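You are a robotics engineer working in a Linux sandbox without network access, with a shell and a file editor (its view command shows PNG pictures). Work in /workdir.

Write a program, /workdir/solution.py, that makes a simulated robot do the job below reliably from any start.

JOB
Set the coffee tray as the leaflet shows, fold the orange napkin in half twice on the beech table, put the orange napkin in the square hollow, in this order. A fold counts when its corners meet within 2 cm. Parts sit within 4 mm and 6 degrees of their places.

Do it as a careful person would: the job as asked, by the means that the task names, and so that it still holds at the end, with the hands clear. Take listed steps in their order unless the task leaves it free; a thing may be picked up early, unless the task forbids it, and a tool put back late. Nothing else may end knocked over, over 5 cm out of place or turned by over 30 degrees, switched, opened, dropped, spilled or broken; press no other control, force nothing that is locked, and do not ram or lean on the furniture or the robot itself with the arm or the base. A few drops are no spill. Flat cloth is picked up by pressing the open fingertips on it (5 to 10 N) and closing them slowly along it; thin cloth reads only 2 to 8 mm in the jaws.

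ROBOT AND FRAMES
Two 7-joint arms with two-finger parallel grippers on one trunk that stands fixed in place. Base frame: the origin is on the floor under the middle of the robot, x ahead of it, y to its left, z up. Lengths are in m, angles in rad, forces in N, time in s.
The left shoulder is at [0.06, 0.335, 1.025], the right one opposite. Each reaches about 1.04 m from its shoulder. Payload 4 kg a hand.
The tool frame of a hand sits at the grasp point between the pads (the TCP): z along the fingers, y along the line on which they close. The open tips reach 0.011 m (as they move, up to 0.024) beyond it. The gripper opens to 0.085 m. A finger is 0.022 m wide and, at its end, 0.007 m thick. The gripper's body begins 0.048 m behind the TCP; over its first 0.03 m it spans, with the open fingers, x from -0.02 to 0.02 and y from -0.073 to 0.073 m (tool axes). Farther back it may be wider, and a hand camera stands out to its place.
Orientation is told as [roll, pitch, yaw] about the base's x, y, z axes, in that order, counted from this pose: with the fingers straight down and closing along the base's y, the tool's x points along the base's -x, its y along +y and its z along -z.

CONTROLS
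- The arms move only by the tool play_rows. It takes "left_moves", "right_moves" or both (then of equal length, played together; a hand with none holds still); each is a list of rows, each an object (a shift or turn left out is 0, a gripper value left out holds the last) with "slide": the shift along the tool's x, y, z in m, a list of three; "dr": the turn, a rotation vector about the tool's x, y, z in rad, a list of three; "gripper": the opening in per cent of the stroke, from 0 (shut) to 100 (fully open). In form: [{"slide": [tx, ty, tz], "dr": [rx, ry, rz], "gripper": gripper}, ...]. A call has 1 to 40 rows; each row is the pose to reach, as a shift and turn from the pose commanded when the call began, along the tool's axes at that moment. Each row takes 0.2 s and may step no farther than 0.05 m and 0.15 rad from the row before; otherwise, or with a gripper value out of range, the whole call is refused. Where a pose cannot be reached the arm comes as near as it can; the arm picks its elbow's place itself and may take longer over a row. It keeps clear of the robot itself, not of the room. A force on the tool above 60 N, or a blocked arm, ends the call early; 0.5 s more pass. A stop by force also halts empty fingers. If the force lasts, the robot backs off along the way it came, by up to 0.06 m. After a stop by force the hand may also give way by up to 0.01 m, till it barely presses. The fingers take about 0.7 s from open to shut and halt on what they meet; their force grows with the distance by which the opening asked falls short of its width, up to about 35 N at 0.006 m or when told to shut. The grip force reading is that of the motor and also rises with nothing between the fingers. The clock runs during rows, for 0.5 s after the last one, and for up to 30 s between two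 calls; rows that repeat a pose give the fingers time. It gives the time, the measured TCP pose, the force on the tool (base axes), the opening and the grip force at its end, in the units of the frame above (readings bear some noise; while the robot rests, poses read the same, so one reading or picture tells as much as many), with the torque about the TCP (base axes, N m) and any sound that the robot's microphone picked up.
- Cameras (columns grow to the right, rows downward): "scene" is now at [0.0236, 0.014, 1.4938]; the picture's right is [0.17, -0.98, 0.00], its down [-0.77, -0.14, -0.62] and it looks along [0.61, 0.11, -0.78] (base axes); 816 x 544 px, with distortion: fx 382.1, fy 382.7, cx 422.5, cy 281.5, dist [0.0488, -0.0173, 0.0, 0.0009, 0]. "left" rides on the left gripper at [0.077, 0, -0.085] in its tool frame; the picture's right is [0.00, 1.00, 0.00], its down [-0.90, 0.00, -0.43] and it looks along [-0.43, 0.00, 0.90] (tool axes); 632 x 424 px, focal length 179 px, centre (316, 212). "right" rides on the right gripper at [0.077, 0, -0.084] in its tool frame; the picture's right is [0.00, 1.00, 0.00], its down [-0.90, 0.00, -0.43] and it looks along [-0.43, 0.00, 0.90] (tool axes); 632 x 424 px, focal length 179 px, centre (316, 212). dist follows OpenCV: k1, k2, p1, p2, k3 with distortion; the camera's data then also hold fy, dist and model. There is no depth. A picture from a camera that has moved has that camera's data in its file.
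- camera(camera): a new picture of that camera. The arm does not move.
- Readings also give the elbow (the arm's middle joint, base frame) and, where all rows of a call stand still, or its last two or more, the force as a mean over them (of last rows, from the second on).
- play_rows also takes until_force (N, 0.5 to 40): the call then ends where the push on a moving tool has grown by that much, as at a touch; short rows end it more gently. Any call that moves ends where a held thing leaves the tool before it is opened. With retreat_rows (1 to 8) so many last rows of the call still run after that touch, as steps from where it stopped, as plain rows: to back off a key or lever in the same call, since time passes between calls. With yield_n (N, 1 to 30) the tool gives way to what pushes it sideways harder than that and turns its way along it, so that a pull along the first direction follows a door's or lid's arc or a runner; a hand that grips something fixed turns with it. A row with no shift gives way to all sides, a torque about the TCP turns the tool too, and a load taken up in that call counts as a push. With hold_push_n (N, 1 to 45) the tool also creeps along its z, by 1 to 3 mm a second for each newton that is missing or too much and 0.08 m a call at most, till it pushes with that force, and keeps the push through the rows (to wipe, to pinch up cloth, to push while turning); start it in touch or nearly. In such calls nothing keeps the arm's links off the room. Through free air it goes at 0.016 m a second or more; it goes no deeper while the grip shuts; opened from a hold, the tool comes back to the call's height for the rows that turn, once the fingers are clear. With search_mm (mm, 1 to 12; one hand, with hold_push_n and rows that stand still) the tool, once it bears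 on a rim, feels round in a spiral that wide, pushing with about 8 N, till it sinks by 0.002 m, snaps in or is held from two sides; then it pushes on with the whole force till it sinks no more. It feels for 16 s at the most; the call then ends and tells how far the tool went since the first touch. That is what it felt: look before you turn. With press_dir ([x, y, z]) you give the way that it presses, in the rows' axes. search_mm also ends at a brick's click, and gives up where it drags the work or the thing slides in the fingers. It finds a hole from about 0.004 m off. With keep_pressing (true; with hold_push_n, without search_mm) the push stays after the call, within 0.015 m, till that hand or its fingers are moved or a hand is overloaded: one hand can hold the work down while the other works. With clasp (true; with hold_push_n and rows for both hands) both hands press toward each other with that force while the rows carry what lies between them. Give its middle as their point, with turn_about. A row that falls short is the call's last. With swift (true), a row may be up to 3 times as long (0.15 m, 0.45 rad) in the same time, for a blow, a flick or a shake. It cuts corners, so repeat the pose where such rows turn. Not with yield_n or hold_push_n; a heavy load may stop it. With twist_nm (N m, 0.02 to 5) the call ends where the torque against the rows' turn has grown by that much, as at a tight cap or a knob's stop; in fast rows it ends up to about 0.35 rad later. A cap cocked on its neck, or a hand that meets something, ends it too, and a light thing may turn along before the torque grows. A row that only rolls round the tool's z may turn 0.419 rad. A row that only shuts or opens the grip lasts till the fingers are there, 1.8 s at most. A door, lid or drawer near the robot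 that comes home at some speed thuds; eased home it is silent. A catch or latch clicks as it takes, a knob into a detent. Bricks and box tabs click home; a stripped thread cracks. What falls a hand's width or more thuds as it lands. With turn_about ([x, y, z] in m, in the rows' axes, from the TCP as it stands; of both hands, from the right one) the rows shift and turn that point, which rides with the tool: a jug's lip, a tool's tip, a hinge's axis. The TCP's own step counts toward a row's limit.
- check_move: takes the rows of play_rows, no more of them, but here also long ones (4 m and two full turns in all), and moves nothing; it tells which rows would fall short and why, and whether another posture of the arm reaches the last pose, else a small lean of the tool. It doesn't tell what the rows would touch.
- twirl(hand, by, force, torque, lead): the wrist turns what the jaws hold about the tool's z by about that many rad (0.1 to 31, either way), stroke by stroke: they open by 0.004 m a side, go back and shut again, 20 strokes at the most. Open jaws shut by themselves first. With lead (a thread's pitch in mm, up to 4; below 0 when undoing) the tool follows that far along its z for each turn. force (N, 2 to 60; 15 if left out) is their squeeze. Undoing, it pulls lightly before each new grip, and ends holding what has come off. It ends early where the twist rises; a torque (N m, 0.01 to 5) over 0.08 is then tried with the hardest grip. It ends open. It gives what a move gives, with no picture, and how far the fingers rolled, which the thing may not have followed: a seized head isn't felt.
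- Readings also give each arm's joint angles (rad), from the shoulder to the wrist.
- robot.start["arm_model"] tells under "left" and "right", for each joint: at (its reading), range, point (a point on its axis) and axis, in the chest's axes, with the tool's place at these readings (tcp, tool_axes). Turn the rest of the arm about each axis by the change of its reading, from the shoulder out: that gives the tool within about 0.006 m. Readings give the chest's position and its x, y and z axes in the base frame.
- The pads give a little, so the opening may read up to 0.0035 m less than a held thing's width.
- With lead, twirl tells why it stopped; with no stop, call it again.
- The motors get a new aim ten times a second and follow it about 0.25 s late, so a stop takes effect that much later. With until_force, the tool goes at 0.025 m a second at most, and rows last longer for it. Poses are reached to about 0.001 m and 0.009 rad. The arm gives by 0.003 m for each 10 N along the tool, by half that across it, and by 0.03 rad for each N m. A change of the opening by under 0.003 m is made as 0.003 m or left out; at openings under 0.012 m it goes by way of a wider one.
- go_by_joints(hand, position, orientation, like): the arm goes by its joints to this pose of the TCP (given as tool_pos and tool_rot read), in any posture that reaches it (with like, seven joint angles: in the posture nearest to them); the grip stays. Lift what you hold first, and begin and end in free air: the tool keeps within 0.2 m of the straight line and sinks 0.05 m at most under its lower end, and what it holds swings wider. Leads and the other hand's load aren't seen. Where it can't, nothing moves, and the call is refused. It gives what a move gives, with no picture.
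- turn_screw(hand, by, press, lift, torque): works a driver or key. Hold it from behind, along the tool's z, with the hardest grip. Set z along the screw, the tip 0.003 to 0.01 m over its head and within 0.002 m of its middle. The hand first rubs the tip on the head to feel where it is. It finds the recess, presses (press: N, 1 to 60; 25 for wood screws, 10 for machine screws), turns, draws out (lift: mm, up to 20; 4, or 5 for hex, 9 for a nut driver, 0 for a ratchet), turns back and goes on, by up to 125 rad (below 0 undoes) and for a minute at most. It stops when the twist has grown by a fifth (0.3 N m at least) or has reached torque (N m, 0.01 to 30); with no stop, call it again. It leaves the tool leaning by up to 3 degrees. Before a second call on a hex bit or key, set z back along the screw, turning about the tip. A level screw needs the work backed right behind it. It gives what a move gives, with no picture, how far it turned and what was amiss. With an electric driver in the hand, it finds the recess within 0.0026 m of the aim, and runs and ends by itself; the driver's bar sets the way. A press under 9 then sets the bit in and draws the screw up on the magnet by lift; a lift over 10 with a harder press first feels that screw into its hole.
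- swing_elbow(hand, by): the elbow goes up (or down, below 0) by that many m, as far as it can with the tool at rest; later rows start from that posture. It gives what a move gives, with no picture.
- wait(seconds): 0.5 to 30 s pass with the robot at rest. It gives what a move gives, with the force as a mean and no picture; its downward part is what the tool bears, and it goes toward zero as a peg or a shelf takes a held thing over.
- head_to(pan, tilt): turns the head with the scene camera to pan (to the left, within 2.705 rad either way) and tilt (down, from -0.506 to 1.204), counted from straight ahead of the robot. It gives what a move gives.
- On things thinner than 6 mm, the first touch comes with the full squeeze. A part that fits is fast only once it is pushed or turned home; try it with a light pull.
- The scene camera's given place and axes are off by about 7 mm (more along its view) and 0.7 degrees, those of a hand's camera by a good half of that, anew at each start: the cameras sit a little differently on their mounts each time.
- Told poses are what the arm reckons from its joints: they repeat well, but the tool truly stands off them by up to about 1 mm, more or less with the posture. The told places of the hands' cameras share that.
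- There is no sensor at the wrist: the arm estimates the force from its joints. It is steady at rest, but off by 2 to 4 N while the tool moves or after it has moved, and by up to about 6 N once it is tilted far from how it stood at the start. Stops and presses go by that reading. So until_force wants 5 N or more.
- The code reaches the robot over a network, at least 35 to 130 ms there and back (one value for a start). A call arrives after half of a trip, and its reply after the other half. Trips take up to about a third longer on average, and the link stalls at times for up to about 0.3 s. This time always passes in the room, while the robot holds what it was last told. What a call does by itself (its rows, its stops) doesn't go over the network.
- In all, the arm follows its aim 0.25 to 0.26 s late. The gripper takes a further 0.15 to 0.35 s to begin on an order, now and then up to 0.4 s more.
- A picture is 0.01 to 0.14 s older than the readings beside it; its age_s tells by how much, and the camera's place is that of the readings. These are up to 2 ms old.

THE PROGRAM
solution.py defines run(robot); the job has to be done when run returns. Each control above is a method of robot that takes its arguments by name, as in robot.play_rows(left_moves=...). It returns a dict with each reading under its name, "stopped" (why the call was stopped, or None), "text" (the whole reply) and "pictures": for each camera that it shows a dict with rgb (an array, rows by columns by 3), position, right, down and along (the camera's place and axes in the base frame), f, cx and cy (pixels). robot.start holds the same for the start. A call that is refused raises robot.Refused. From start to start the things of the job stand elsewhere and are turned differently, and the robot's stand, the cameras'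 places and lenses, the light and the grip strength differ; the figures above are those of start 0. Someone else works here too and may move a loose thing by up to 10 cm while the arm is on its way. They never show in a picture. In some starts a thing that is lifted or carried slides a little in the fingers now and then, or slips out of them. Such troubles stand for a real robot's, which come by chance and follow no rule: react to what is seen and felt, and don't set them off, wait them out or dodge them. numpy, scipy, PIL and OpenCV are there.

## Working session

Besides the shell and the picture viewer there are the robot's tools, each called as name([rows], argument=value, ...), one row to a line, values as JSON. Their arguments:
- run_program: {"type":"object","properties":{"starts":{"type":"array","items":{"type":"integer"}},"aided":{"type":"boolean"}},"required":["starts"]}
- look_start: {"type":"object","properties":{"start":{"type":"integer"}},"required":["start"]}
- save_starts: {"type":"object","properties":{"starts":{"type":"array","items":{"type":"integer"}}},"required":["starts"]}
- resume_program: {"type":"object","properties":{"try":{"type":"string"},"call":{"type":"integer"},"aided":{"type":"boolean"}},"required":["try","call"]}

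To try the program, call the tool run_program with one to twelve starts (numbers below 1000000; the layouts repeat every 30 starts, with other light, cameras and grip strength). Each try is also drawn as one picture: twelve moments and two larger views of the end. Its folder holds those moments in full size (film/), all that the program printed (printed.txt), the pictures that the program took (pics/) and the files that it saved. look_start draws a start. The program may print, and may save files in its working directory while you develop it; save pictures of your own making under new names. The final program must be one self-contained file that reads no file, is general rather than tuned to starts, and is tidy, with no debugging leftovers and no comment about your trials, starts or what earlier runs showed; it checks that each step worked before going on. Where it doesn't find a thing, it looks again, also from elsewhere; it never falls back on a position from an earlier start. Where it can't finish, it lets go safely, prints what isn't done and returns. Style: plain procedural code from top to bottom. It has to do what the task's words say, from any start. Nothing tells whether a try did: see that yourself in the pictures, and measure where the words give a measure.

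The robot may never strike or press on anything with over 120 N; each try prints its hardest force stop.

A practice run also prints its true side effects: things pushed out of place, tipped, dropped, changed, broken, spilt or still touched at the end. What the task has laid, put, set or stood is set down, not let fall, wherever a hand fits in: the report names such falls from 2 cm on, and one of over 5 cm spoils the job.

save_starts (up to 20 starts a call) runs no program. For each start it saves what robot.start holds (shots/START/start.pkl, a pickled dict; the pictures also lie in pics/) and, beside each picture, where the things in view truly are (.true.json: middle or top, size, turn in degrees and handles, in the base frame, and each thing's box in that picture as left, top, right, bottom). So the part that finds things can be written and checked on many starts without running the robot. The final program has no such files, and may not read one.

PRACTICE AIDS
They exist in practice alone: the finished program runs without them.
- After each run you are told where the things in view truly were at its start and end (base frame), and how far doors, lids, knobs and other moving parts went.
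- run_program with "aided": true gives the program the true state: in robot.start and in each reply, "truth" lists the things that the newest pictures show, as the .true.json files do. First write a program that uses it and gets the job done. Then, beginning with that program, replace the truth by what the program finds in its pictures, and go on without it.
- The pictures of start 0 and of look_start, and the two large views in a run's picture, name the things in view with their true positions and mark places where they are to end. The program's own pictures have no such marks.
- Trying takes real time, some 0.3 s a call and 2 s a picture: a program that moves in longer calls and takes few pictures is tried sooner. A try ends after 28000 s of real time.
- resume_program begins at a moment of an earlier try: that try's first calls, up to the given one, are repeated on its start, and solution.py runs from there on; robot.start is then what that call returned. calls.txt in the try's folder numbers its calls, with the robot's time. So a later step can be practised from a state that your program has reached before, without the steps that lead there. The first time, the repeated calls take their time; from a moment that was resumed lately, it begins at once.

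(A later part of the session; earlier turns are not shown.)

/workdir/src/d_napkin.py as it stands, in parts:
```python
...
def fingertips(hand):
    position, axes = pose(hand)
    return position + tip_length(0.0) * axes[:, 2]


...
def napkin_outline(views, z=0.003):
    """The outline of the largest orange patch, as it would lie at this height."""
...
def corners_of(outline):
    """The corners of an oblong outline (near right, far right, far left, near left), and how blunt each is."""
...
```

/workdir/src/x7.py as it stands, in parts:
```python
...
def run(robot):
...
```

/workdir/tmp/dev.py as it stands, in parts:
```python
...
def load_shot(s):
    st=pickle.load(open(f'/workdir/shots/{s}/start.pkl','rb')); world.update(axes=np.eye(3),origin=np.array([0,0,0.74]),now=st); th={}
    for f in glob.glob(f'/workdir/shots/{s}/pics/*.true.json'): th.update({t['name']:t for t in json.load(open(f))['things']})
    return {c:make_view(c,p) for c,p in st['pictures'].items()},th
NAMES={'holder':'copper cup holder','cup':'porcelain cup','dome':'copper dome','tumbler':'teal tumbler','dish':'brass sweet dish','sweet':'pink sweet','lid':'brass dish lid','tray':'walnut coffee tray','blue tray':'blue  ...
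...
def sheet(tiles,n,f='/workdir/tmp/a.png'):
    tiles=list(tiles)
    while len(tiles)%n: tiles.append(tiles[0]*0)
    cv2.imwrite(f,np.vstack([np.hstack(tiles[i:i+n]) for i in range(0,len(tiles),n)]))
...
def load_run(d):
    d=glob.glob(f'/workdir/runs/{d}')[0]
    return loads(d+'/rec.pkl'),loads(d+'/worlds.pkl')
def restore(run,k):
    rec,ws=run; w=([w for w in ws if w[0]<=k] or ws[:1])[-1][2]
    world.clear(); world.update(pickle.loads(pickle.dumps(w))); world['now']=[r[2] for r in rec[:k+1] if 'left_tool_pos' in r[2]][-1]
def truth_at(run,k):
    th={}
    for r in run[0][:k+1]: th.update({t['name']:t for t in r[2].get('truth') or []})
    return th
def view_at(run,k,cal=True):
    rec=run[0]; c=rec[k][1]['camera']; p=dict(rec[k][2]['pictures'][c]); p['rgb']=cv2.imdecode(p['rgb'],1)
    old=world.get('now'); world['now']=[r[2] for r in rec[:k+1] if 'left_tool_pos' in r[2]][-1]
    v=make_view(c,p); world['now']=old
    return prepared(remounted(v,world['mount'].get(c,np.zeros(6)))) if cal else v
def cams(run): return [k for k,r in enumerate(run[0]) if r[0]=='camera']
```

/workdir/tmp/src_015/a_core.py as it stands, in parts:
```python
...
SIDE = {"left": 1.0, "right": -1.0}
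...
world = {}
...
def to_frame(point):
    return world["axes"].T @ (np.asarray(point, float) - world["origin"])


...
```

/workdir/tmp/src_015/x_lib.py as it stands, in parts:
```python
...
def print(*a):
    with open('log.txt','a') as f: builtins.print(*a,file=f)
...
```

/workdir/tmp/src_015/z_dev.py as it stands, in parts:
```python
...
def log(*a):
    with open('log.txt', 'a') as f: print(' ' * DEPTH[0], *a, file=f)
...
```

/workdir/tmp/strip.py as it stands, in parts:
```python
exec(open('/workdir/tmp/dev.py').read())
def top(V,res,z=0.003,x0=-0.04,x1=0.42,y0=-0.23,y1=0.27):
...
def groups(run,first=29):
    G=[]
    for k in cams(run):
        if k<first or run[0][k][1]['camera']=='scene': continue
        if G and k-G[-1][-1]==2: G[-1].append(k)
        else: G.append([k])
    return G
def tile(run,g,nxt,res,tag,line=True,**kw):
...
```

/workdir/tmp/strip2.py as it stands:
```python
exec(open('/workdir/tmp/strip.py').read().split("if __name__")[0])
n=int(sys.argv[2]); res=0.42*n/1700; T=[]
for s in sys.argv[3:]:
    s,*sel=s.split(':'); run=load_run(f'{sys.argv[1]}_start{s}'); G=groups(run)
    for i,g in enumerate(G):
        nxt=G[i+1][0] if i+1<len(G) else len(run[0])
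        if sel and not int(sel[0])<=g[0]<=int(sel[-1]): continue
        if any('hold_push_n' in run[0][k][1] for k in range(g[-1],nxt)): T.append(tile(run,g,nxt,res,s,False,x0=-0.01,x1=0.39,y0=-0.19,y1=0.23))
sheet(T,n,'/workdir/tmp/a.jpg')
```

View /workdir/tmp/a.jpg

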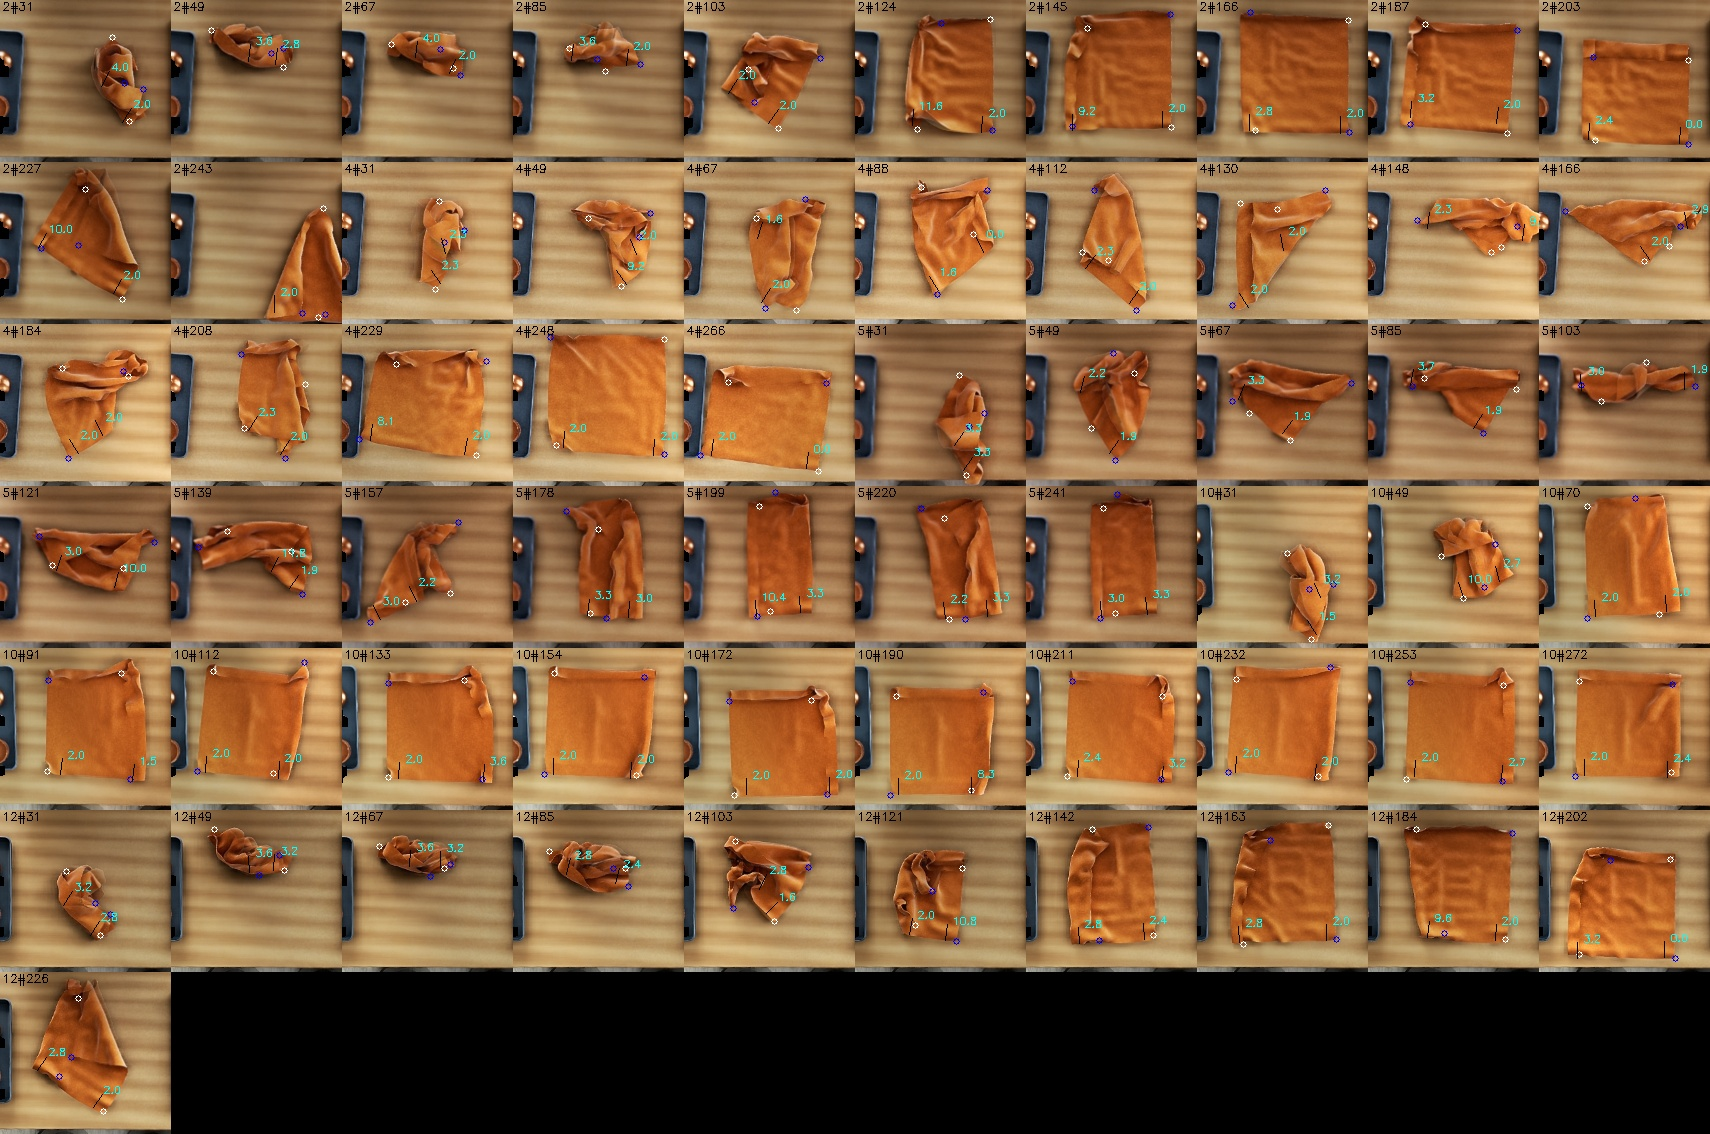

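```bash
cd /workdir && f(){ awk -v a=$2 -v b=$3 '/^ *#[0-9]+/{match($0,/#[0-9]+/); k=substr($0,RSTART+1,RLENGTH-1)+0} k>=a&&k<=b' runs/016_start$1/log.txt | grep -v "TRUE\|cam" | cut -c1-230; }; f 2 205 208; f 4 268 271; f 12 204 207; f 2 229 238; echo; grep -h -A2 "> stretch" runs/016_start{1,7,8,9}/log.txt | grep "#" | sed 's/R(h[^)]*)//g' | cut -c1-170
```

```text
 > near_corners (<(673, 3)>) 
 < near_corners  None (0.2647, [0.0035, 0.0034, 0.0044, 0.0056], 0.7653) 
 > shake_out (<(673, 3)>) 
  > pinch ({left:[0.0665, 0.1099, 0.0], right:[0.053, -0.1199, 0.0]}, {left:-1.6295, right:1.5121}, {left:0.3000, right:0.3000}) 
   #206 t352/1615  L11 [66.5, 116.9, 29.2] R(h-1.63 t0.30) F[0, -2, 1] w40.4 R11 [52.9, -126.8, 28.8] R(h1.52 t0.30) F[0, 1, 0] w40.0 
   #207 t360/1666  L8 [67.3, 114.5, 28.1] R(h-1.63 t0.30) F[1, -1, 7] w2.4 R8 [56.4, -123.8, 27.3] R(h1.52 t0.30) F[3, 0, 8] w7.6 MISS5 
   #208 t362/1672  L2 [66.7, 115.7, 49.6] R(h-1.63 t0.30) F[0, 0, 0] w2.4 R2 [53.3, -124.7, 47.7] R(h1.52 t0.30) F[0, -1, 1] w0.0 MISS6 stopped in row 2 (right hand): the held thing left the tool; the commanded pose is now the mea
  < pinch  (left)  
 > near_corners (<(693, 3)>) 
 < near_corners  {left:[0.0676, 0.1909, 0.0], right:[0.0301, -0.0975, 0.0]} (0.2909, [0.0022, 0.0031, 0.0073, 0.0031], 0.8064) 
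 > turn_over ({left:[0.0676, 0.1909, 0.0], right:[0.0301, -0.0975, 0.0]}) 
  > pinch ({left:[0.0863, 0.1643, 0.0], right:[0.055, -0.0766, 0.0]}, {left:-1.7001, right:1.4415}, {left:0.3000, right:0.3000}) 
   #269 t484/2070  L13 [87.1, 170.8, 29.0] R(h-1.70 t0.30) F[2, 1, -1] w40.0 R13 [53.8, -84.2, 29.7] R(h1.45 t0.30) F[0, -2, 1] w40.0 
   #270 t493/2101  L8 [87.6, 168.9, 27.3] R(h-1.70 t0.30) F[1, 2, 8] w2.0 R8 [54.0, -80.3, 27.2] R(h1.45 t0.30) F[-2, -1, 7] w8.5 MISS5 
   #271 t494/2107  L2 [86.9, 168.9, 47.7] R(h-1.70 t0.30) F[2, 0, -1] w2.0 MISS5 R2 [53.3, -82.5, 47.4] R(h1.44 t0.30) F[0, -1, -1] w0.0 MISS5 stopped in row 2 (right hand): the held thing left the tool; the commanded pose is now 
  < pinch  (left)  
 > near_corners (<(691, 3)>) 
 < near_corners  None (0.2647, [0.0036, 0.0047, 0.0109, 0.0025], 0.7824) 
 > shake_out (<(691, 3)>) 
  > pinch ({left:[0.0422, 0.1372, 0.0], right:[0.0431, -0.0824, 0.0]}, {left:-1.5669, right:1.5747}, {left:0.3009, right:0.3009}) 
   #205 t386/1832  L12 [41.7, 144.7, 29.1] R(h-1.57 t0.30) F[0, 0, 0] w40.0 R12 [42.8, -89.9, 28.9] R(h1.57 t0.30) F[3, 0, -1] w40.0 
   #206 t394/1867  L8 [43.9, 142.8, 26.8] R(h-1.57 t0.30) F[2, 1, 8] w3.2 R8 [45.5, -85.8, 27.4] R(h1.58 t0.31) F[3, -1, 7] w8.0 MISS5 
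   #207 t396/1876  L2 [42.1, 142.4, 46.6] R(h-1.57 t0.30) F[0, 0, 0] w3.2 MISS6 R2 [43.0, -87.1, 45.5] R(h1.57 t0.30) F[1, 1, -3] w0.0 MISS7 stopped in row 2 (right hand): the held thing left the tool; the commanded pose is now th
  < pinch  (left)  
 > shake_out (<(538, 3)>) 
  > pinch ({left:[0.197, 0.1303, 0.0], right:[0.0797, -0.065, 0.0]}, {left:-2.1119, right:1.0297}, {left:0.3706, right:0.3706}) 
   #230 t395/1825  L17 [201.8, 138.8, 29.7] R(h-2.11 t0.40) F[0, -2, 1] w40.0 R17 [75.4, -73.6, 29.8] R(h1.03 t0.40) F[1, -1, 0] w40.0 
   #231 t404/1864  L8 [202.2, 134.7, 26.7] R(h-2.12 t0.39) F[1, -2, 8] w10.0 MISS5 R8 [78.1, -67.4, 27.4] R(h1.03 t0.41) F[1, 1, 8] w2.0 MISS7 
   #232 t405/1869  L2 [200.0, 135.5, 44.7] R(h-2.11 t0.39) F[2, 0, -1] w10.0 MISS7 R2 [77.0, -70.2, 44.4] R(h1.03 t0.40) F[1, 1, 1] w2.0 MISS9 
  < pinch  (left, right)  
  #233 t407/1879  L2 [200.1, 135.8, 124.2] R(h-2.11 t0.39) F[1, -2, 0] w10.0 R2 [77.3, -69.8, 124.9] R(h1.03 t0.40) F[1, -2, -1] w2.0 
  #234 t409/1899  L11 [60.5, 112.5, 356.6] R(h-1.57 t0.30) F[2, -1, 1] w7.6 R11 [60.0, -124.9, 356.3] R(h1.57 t0.30) F[2, -1, 0] w2.0 
  > stretch () 
   #235 t412/1911  L8 [60.8, 129.6, 357.2] R(h-1.58 t0.30) F[2, -1, 0] w0.8 MISS14 R8 [60.0, -142.6, 356.6] R(h1.57 t0.31) F[0, -1, -1] w2.0 MISS13 stopped in row 7 (left hand): the force on the tool changed by as much as was aske
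  < stretch  0.2497  
  > comb ((left, right), 0.2497, 0.2928) 
   #236 t415/1925  L11 [-69.7, 124.7, 146.9] R(h-1.57 t0.30) F[1, -1, 0] w0.8 R11 [-69.5, -138.3, 145.6] R(h1.57 t0.29) F[0, -1, 1] w2.0 
   #237 t417/1937  L8 [200.4, 125.9, 144.8] R(h-1.57 t0.30) F[0, -1, 1] w0.8 R8 [200.2, -137.4, 146.1] R(h1.57 t0.30) F[1, 1, -1] w2.0 
   #238 t419/1945  L4 [260.3, 126.9, 41.6] R(h-1.57 t0.30) F[1, -1, 1] w0.8 R4 [259.3, -138.3, 40.8] R(h1.58 t0.32) F[0, 0, -1] w2.0 

   #39 t64/163  L22 [58.9, 77.9, 356.2]  F[0, -2, 0] w3.2 MISS80 R22 [58.1, -73.4, 356.0]  F[1, 1, 3] w2.3 MISS80 stopped in row 4 (right hand): the force on the tool cha
   #57 t101/320  L15 [60.5, 141.6, 354.9]  F[0, -4, -1] w2.3 MISS13 R15 [58.7, -137.0, 356.0]  F[1, 2, 1] w2.1 MISS14 stopped in row 14 (right hand): the force on the too
   #39 t63/148  L26 [58.9, 99.1, 355.6]  F[0, -3, 0] w2.1 MISS63 R26 [59.0, -92.5, 357.5]  F[0, 3, -2] w1.8 MISS62 stopped in row 14 (left hand): the force on the tool ch
   #60 t97/279  L20 [60.4, 87.6, 356.1]  F[2, -2, -1] w2.4 MISS72 R20 [57.8, -79.7, 356.2]  F[2, 3, -2] w2.1 MISS72 stopped in row 5 (left hand): the force on the tool ch
   #81 t133/420  L15 [59.7, 102.6, 356.7]  F[0, -1, 0] w2.1 MISS54 R15 [58.4, -94.1, 356.5]  F[1, 4, -2] w2.4 MISS55 stopped in row 4 (right hand): the force on the tool 
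   #99 t164/541  L8 [60.1, 137.8, 357.5]  F[1, -1, 0] w2.1 MISS15 R8 [58.9, -129.5, 357.0]  F[1, 3, 0] w1.8 MISS17 stopped in row 7 (right hand): the force on the tool ch
   #39 t63/168  L22 [59.1, 72.5, 355.7]  F[0, -6, 2] w2.1 MISS81 R22 [59.4, -77.4, 355.9]  F[-2, 2, 0] w2.4 MISS81 stopped in row 5 (right hand): the force on the tool ch
   #57 t97/299  L27 [59.8, 67.2, 354.8]  F[0, -5, 0] w9.1 MISS90 R27 [59.7, -68.3, 355.0]  F[-2, 1, 0] w2.4 MISS90 stopped in row 7 (left hand): the force on the tool cha
   #75 t132/438  L25 [58.9, 120.9, 355.9]  F[-2, -7, 1] w2.4 MISS36 R25 [59.8, -121.9, 356.0]  F[-2, 0, -1] w2.4 MISS37 stopped in row 19 (left hand): the force on the to
   #39 t58/142  L21 [61.9, 139.0, 355.7]  F[0, -2, 1] w2.1 MISS21 R21 [59.2, -130.6, 356.4]  F[2, 2, -1] w2.1 MISS21 stopped in row 19 (left hand): the force on the tool 
   #138 t244/766  L19 [60.0, 110.6, 356.0]  F[-1, -2, 0] w2.1 MISS48 R19 [59.6, -102.1, 356.1]  F[0, 2, -2] w1.8 MISS49 stopped in row 9 (left hand): the force on the too
   #212 t388/1364  L18 [60.1, 97.5, 356.4]  F[-1, -2, 1] w2.1 MISS61 R18 [59.7, -90.3, 355.6]  F[0, 3, 0] w2.4 MISS60 stopped in row 5 (left hand): the force on the tool 
   #233 t422/1532  L13 [60.3, 115.5, 356.8]  F[-1, -1, 1] w1.8 MISS40 R13 [59.0, -106.9, 356.4]  F[0, 2, -1] w2.8 MISS41 stopped in row 5 (right hand): the force on the t
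   #254 t454/1702  L13 [60.0, 149.0, 356.1]  F[-1, -3, 1] w2.1 MISS6 R13 [60.3, -142.0, 357.2]  F[2, 2, -1] w8.4 MISS6 stopped in row 13 (left hand): the force on the too
```

```bash
cd /workdir && python3 tmp/strip2.py 016 10 0:0:250 1:0:95 6:0:85 6:124:210 7:0:130 8:0:100 9:0:70 9:110:284 11:0:85 11:124:200
```

```text
(no output)
```

View /workdir/tmp/a.jpg

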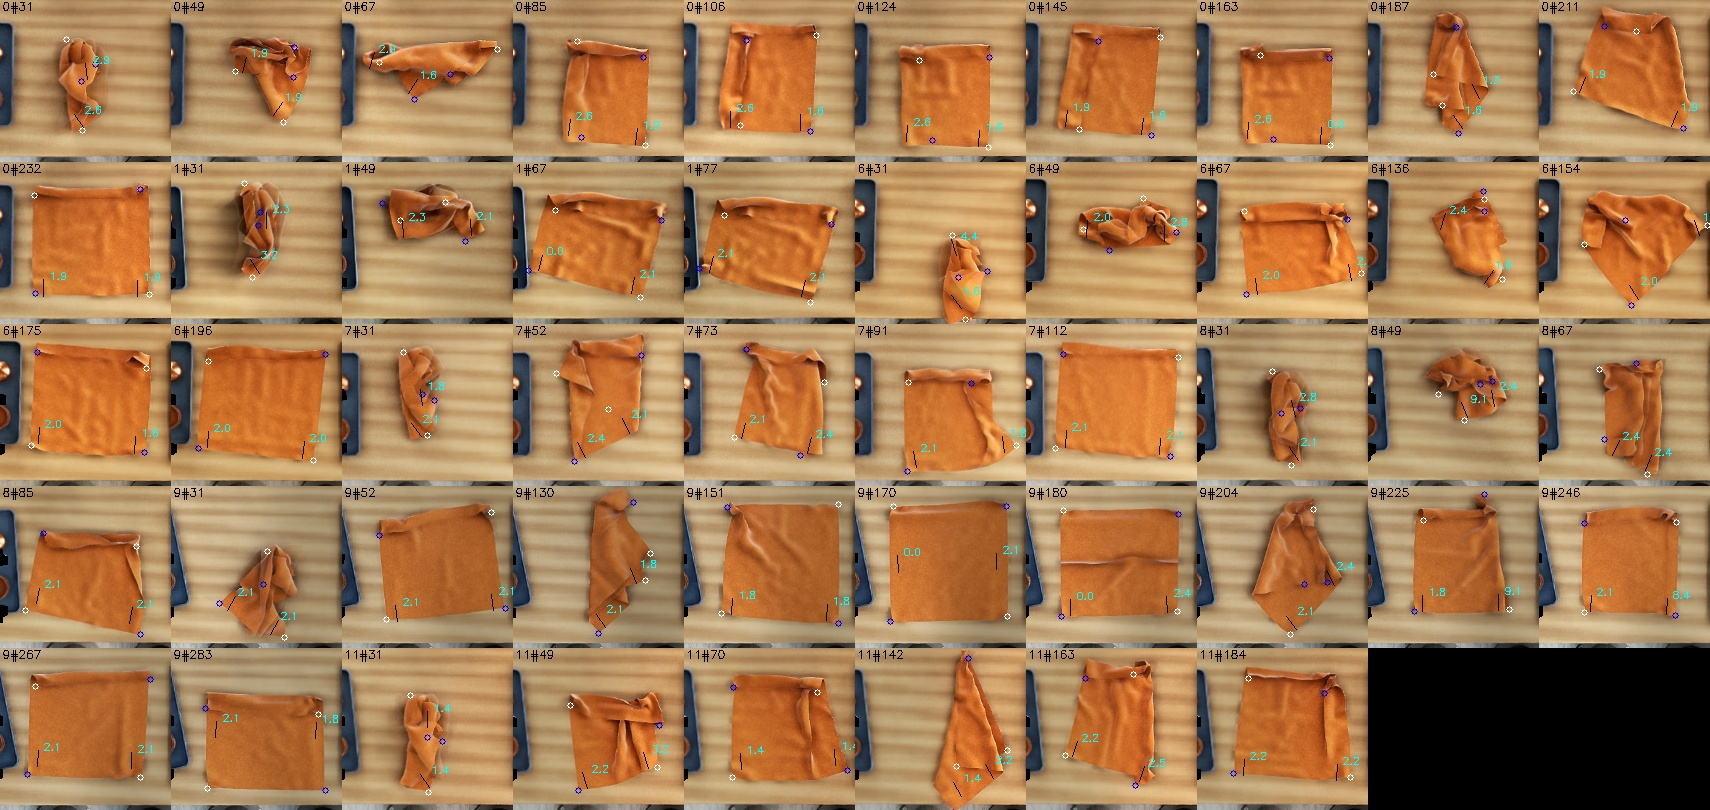

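```bash
cd /workdir && cat > tmp/zoom.py <<'E'
exec(open('/workdir/tmp/strip.py').read().split("if __name__")[0])
n=int(sys.argv[2]); x1=float(sys.argv[3]); res=0.36*n/1700; T=[]; R={}
for s in sys.argv[4:]:
    s,*ks=s.split(':'); run=R.get(s) or load_run(f'{sys.argv[1]}_start{s}'); R={s:run}; G=groups(run)
    for k in ks:
        i=min(range(len(G)),key=lambda i:abs(G[i][0]-int(k)))
        T.append(tile(run,G[i],G[i+1][0] if i+1<len(G) else len(run[0]),res,s,False,x0=0.01,x1=x1,y0=-0.175,y1=0.185))
sheet(T,n,'/workdir/tmp/a.jpg')
E
python3 tmp/zoom.py 016 4 0.34 6:86:97:212:223 8:101:112 9:283:294 11:86:97 7:131:142
```

```text
(no output)
```

View /workdir/tmp/a.jpg

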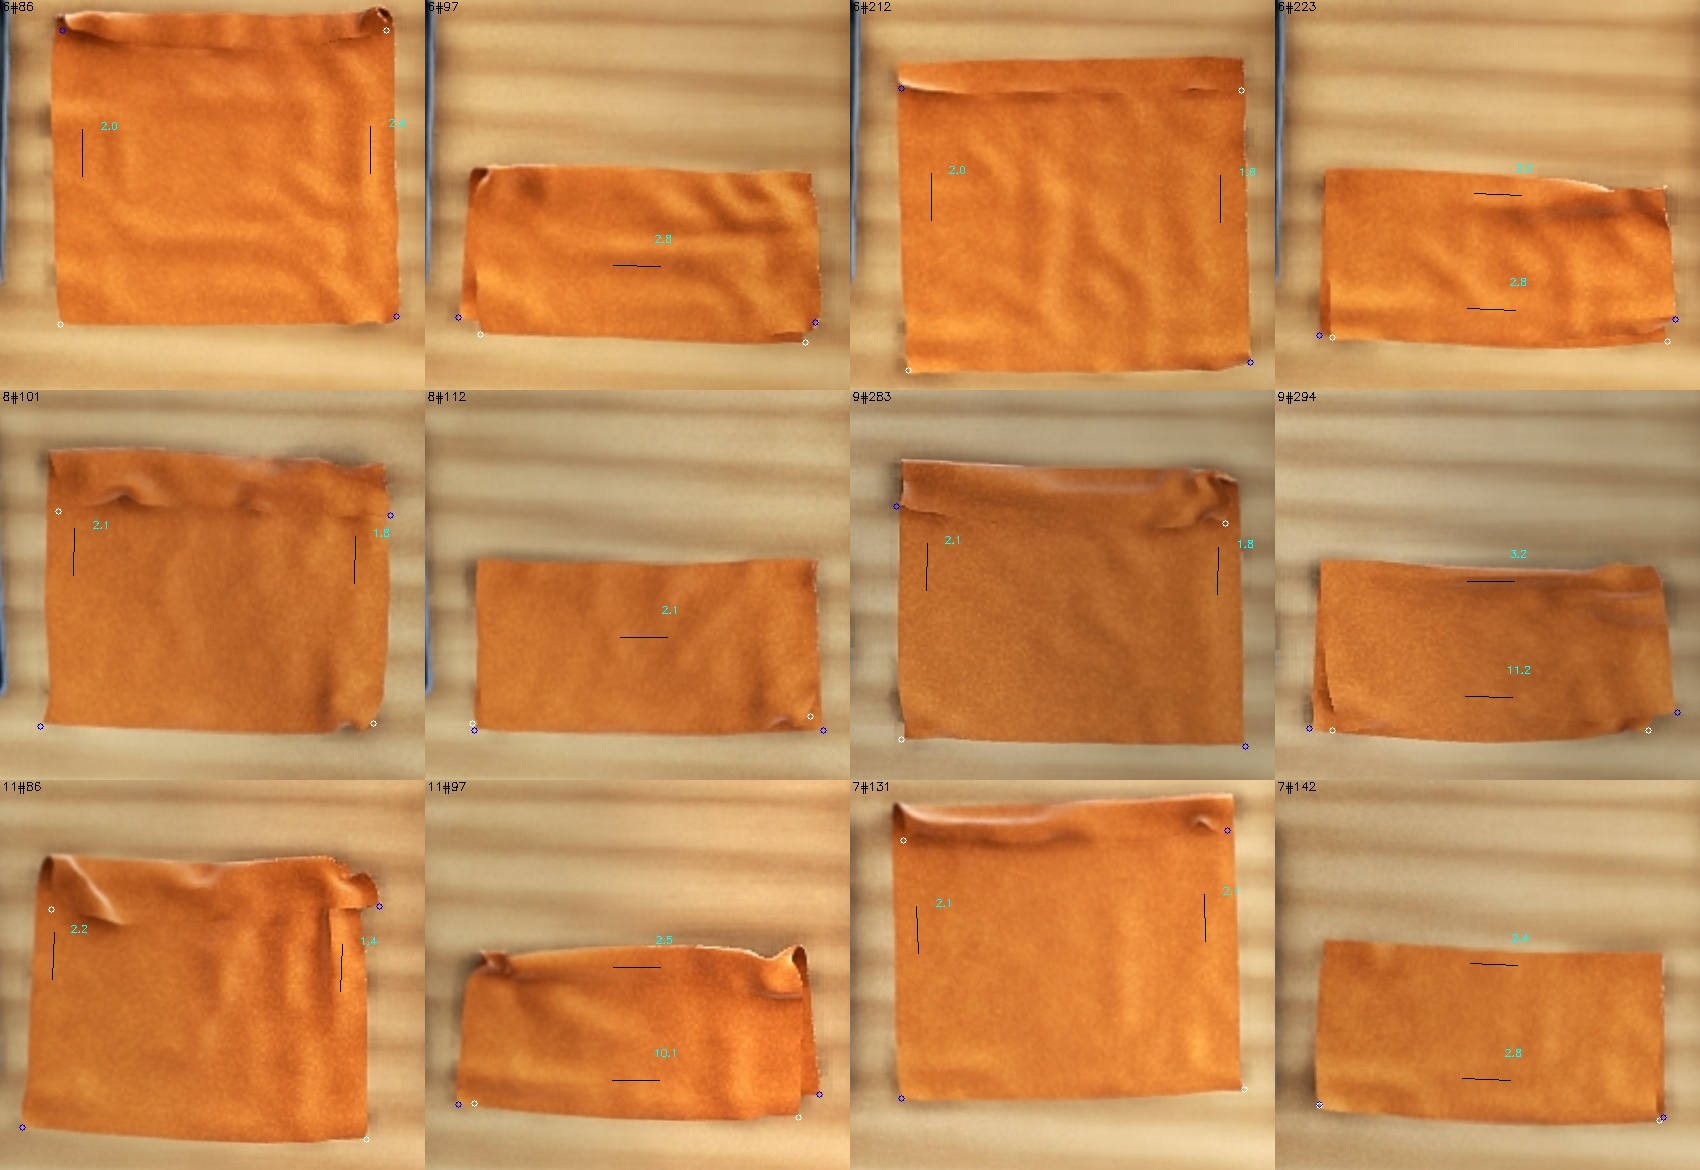

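```bash
cd /workdir && cat > tmp/t24.py <<'E'
exec(open('/workdir/tmp/strip.py').read().split("if __name__")[0])
def tc(run,k): return np.array([to_frame(c) for c in truth_at(run,k)['orange napkin']['own_corners']])
OUT=[]
for s in sys.argv[2:]:
    run=load_run(f'{sys.argv[1]}_start{s}'); G=groups(run); W=run[1]
    for i,(k,n,w) in enumerate(W):
        if n!='fold_once' or not any(x[1]=='fold_again' for x in W[i+1:i+3]): continue
        g=[g for g in G if g[-1]<k][-1]; g2=[g for g in G if g[0]>k][0]; restore(run,k)
        o=napkin_outline([view_at(run,j) for j in g]); c=tc(run,g[-1]); d=tc(run,g2[-1])
        near=np.argsort(c[:,0]); tr,tl=sorted(near[:2],key=lambda i:c[i,1]); br,bl=sorted(near[2:],key=lambda i:c[i,1])
        est=corners_of(o)[0]; txt=[]
        for h,t,b,e in (('left',tl,bl,est[3]),('right',tr,br,est[0])):
            world['now']=run[0][k][2]; p=fingertips(h); world['now']=run[0][k+1][2]; q=fingertips(h)
            # front edge x at 2, 4, 7 cm inward
            fx=[o[(abs(o[:,1]-(c[t,1]-SIDE[h]*a))<0.004),0].min()-c[t,0] for a in (0.02,0.04,0.07,0.14)]
            txt.append('%s d %.0f/%.0f z%.0f est%s edge%s -> %s'%(h[0],(p-c[t])[0]*1e3,(q-c[t])[0]*1e3,c[t,2]*1e3,((e-c[t])[:2]*1e3).round().astype(int),(np.array(fx)*1e3).round().astype(int),((d[t]-d[b])*1e3).round().astype(int)))
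        print(s,k,' | '.join(txt))
E
python3 tmp/t24.py 016 0 1 6 7 8 9 11
```

```text
0 254 l d 144/146 z1 est[1 2] edge[2 2 2 0] -> [-5 -2 -2] | r d 143/144 z7 est[1 2] edge[2 1 1 1] -> [-7  2  9]
1 99 l d 144/145 z1 est[2 1] edge[2 1 2 1] -> [ 1 -5  7] | r d 142/143 z1 est[0 7] edge[ 1 -2 -1 -7] -> [-1 -6  0]
6 89 l d 144/145 z1 est[2 3] edge[3 3 1 3] -> [-14 -18  -8] | r d 140/141 z15 est[-3 -2] edge[-3 -4 -4 -4] -> [17 -8 18]
6 215 l d 145/147 z10 est[3 4] edge[4 3 3 1] -> [ -2 -11   8] | r d 138/138 z1 est[-4  2] edge[-3 -4 -4 -6] -> [18 -7  0]
7 134 l d 141/143 z6 est[-1  4] edge[2 1 2 1] -> [ 1  0 17] | r d 144/145 z1 est[1 4] edge[ 1  0 -3 -6] -> [-3  3  3]
8 104 l d 145/147 z1 est[ 4 -3] edge[ 3  2  2 -1] -> [-6 -1  0] | r d 137/139 z12 est[-6 -4] edge[-5 -7 -7 -5] -> [12 11 12]
9 74 l d 143/144 z8 est[ 1 -1] edge[ 1  1 -1 -2] -> [-5  0  6] | r d 146/147 z1 est[3 3] edge[5 2 3 3] -> [-4  4  0]
9 286 l d 144/146 z2 est[2 4] edge[ 2  2  1 -1] -> [ -2 -20  -2] | r d 146/149 z1 est[4 4] edge[4 4 4 6] -> [ 15 -25  -5]
11 89 l d 143/145 z5 est[2 2] edge[ 1 -1 -2 -8] -> [-1 14  6] | r d 143/145 z1 est[0 2] edge[2 1 1 2] -> [-19  18  -4]
11 206 l d 142/143 z9 est[0 5] edge[ 0 -3 -3 -4] -> [ -3 -13   9] | r d 144/146 z7 est[2 0] edge[ 2 -1 -3  0] -> [-4  0  4]
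```

```bash
cd /workdir && cat > tmp/lg.sh <<'E'
awk -v a=$3 -v b=$4 '/^ *#[0-9]+/{match($0,/#[0-9]+/); k=substr($0,RSTART+1,RLENGTH-1)+0} k>=a&&k<=b' runs/$1_start$2/log.txt | grep -v " cam " | cut -c1-${5:-200}
E
sh tmp/lg.sh 016 2 238 252 180 | grep -v "near_c\|< \|> "; cat > tmp/raw.py <<'E'
exec(open('/workdir/tmp/dev.py').read())
T=[]
for s in sys.argv[3:]:
    s,*ks=s.split(':'); run=load_run(f'{sys.argv[1]}_start{s}')
    for k in ks:
        k=min(cams(run),key=lambda j:abs(j-int(k))); r=run[0][k]; im=cv2.resize(cv2.imdecode(r[2]['pictures'][r[1]['camera']]['rgb'],1)[...,::-1],(632,424)); cv2.putText(im,f"{s}#{k} {r[1]['camera']}",(3,14),0,0.5,(255,255,255)); T.append(im)
sheet(T,int(sys.argv[2]),'/workdir/tmp/a.jpg')
E
python3 tmp/raw.py 016 2 2:243:245
```

```text
   #238 t419/1945  L4 [260.3, 126.9, 41.6] R(h-1.57 t0.30) F[1, -1, 1] w0.8 R4 [259.3, -138.3, 40.8] R(h1.58 t0.32) F[0, 0, -1] w2.0 
      TRUE napkin [[19, -94, 9], [4, -134, -106], [15, -150, 1], [260, -150, 14]] 0.48 top 0.033 {}
   #239 t421/1953  L2 [260.3, 126.8, 42.9] R(h-1.57 t0.30) F[0, 0, 1] w39.6 R2 [259.2, -138.0, 41.3] R(h1.58 t0.32) F[0, 0, 1] w40.0 
      TRUE napkin [[18, -94, 10], [6, -133, -107], [15, -150, 1], [277, -146, 14]] 0.49 top 0.033 {}
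   #240 t422/1956  L4 [259.9, 125.6, 102.1] R(h-1.57 t0.30) F[1, 0, 0] w39.6 R4 [259.0, -138.0, 100.6] R(h1.58 t0.31) F[1, -2, 0] w40.0 
 #241 t424/1959  L7 [150.7, 193.4, 216.5] R(h-1.57 t0.35) F[0, -2, 2] w39.6 R7 [149.6, -204.0, 215.9] R(h1.58 t0.35) F[2, -1, -1] w40.0 
   #246 t432/1972  L25 [40.4, -12.1, 29.0] R(h-1.57 t0.40) F[1, -1, 2] w39.6 R25 [46.1, -213.7, 29.5] R(h2.77 t0.30) F[0, 0, 0] w40.0 
      TRUE napkin [[17, -96, 9], [7, -133, -108], [14, -150, 1], [275, -147, 13]] 0.47 top 0.031 {}
   #247 t441/2017  L8 [40.6, -15.1, 27.0] R(h-1.57 t0.40) F[0, 1, 9] w2.0 R8 [44.7, -209.8, 27.6] R(h2.78 t0.30) F[0, 1, 6] w7.2 MISS5 
      TRUE napkin [[13, -94, 12], [7, -125, -99], [9, -160, 1], [265, -149, 13]] 0.44 top 0.035 {}
      TRUE walnut coffee tray [ 0.2037 -0.3095] foot 0.000 tilt 0 yaw -88.0
   #248 t442/2024  L2 [40.8, -14.5, 48.5] R(h-1.57 t0.40) F[1, 0, -2] w2.0 R2 [43.7, -213.1, 47.4] R(h2.78 t0.31) F[0, 0, -2] w3.2 MISS6 
      TRUE napkin [[8, -89, 11], [7, -144, -89], [0, -181, 1], [259, -149, 13]] 0.44 top 0.055 {}
      TRUE walnut coffee tray [ 0.2037 -0.3105] foot 0.000 tilt 0 yaw -88.0
  #249 t444/2032  L2 [40.0, -14.3, 127.5] R(h-1.57 t0.40) F[2, -1, 0] w2.0 R2 [43.8, -212.3, 126.7] R(h2.78 t0.31) F[1, -1, 0] w3.2 
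     TRUE napkin [[7, -88, 89], [-6, -150, -24], [-2, -193, 66], [210, -144, 18]] 0.36 top 0.134 {}
  #250 t449/2058  L17 [59.9, 96.9, 356.6] R(h-1.58 t0.40) F[-1, -2, 1] w2.0 R17 [60.0, -108.9, 356.5] R(h1.57 t0.40) F[1, 0, 0] w3.2 
     TRUE napkin [[28, 21, 320], [40, -46, 208], [56, -54, 301], [99, -66, 138]] 0.17 top 0.364 {}
   #251 t451/2068  L13 [59.8, 111.7, 356.4] R(h-1.58 t0.41) F[2, -4, 1] w2.0 MISS34 R13 [58.7, -124.5, 357.3] R(h1.57 t0.41) F[-1, 3, 0] w3.2 MISS33 stopped in row 7 (right hand): 
      TRUE napkin [[39, 55, 307], [47, -46, 216], [54, -68, 303], [102, -57, 150]] 0.17 top 0.365 {}
   #252 t454/2083  L11 [-70.0, 108.8, 145.6] R(h-1.56 t0.32) F[2, -4, -1] w2.0 R11 [-69.7, -120.3, 146.9] R(h1.57 t0.32) F[0, 4, 1] w3.2 
      TRUE napkin [[-89, 51, 94], [-76, -47, 3], [-76, -69, 88], [-27, -59, -63]] 0.17 top 0.155 {}
```

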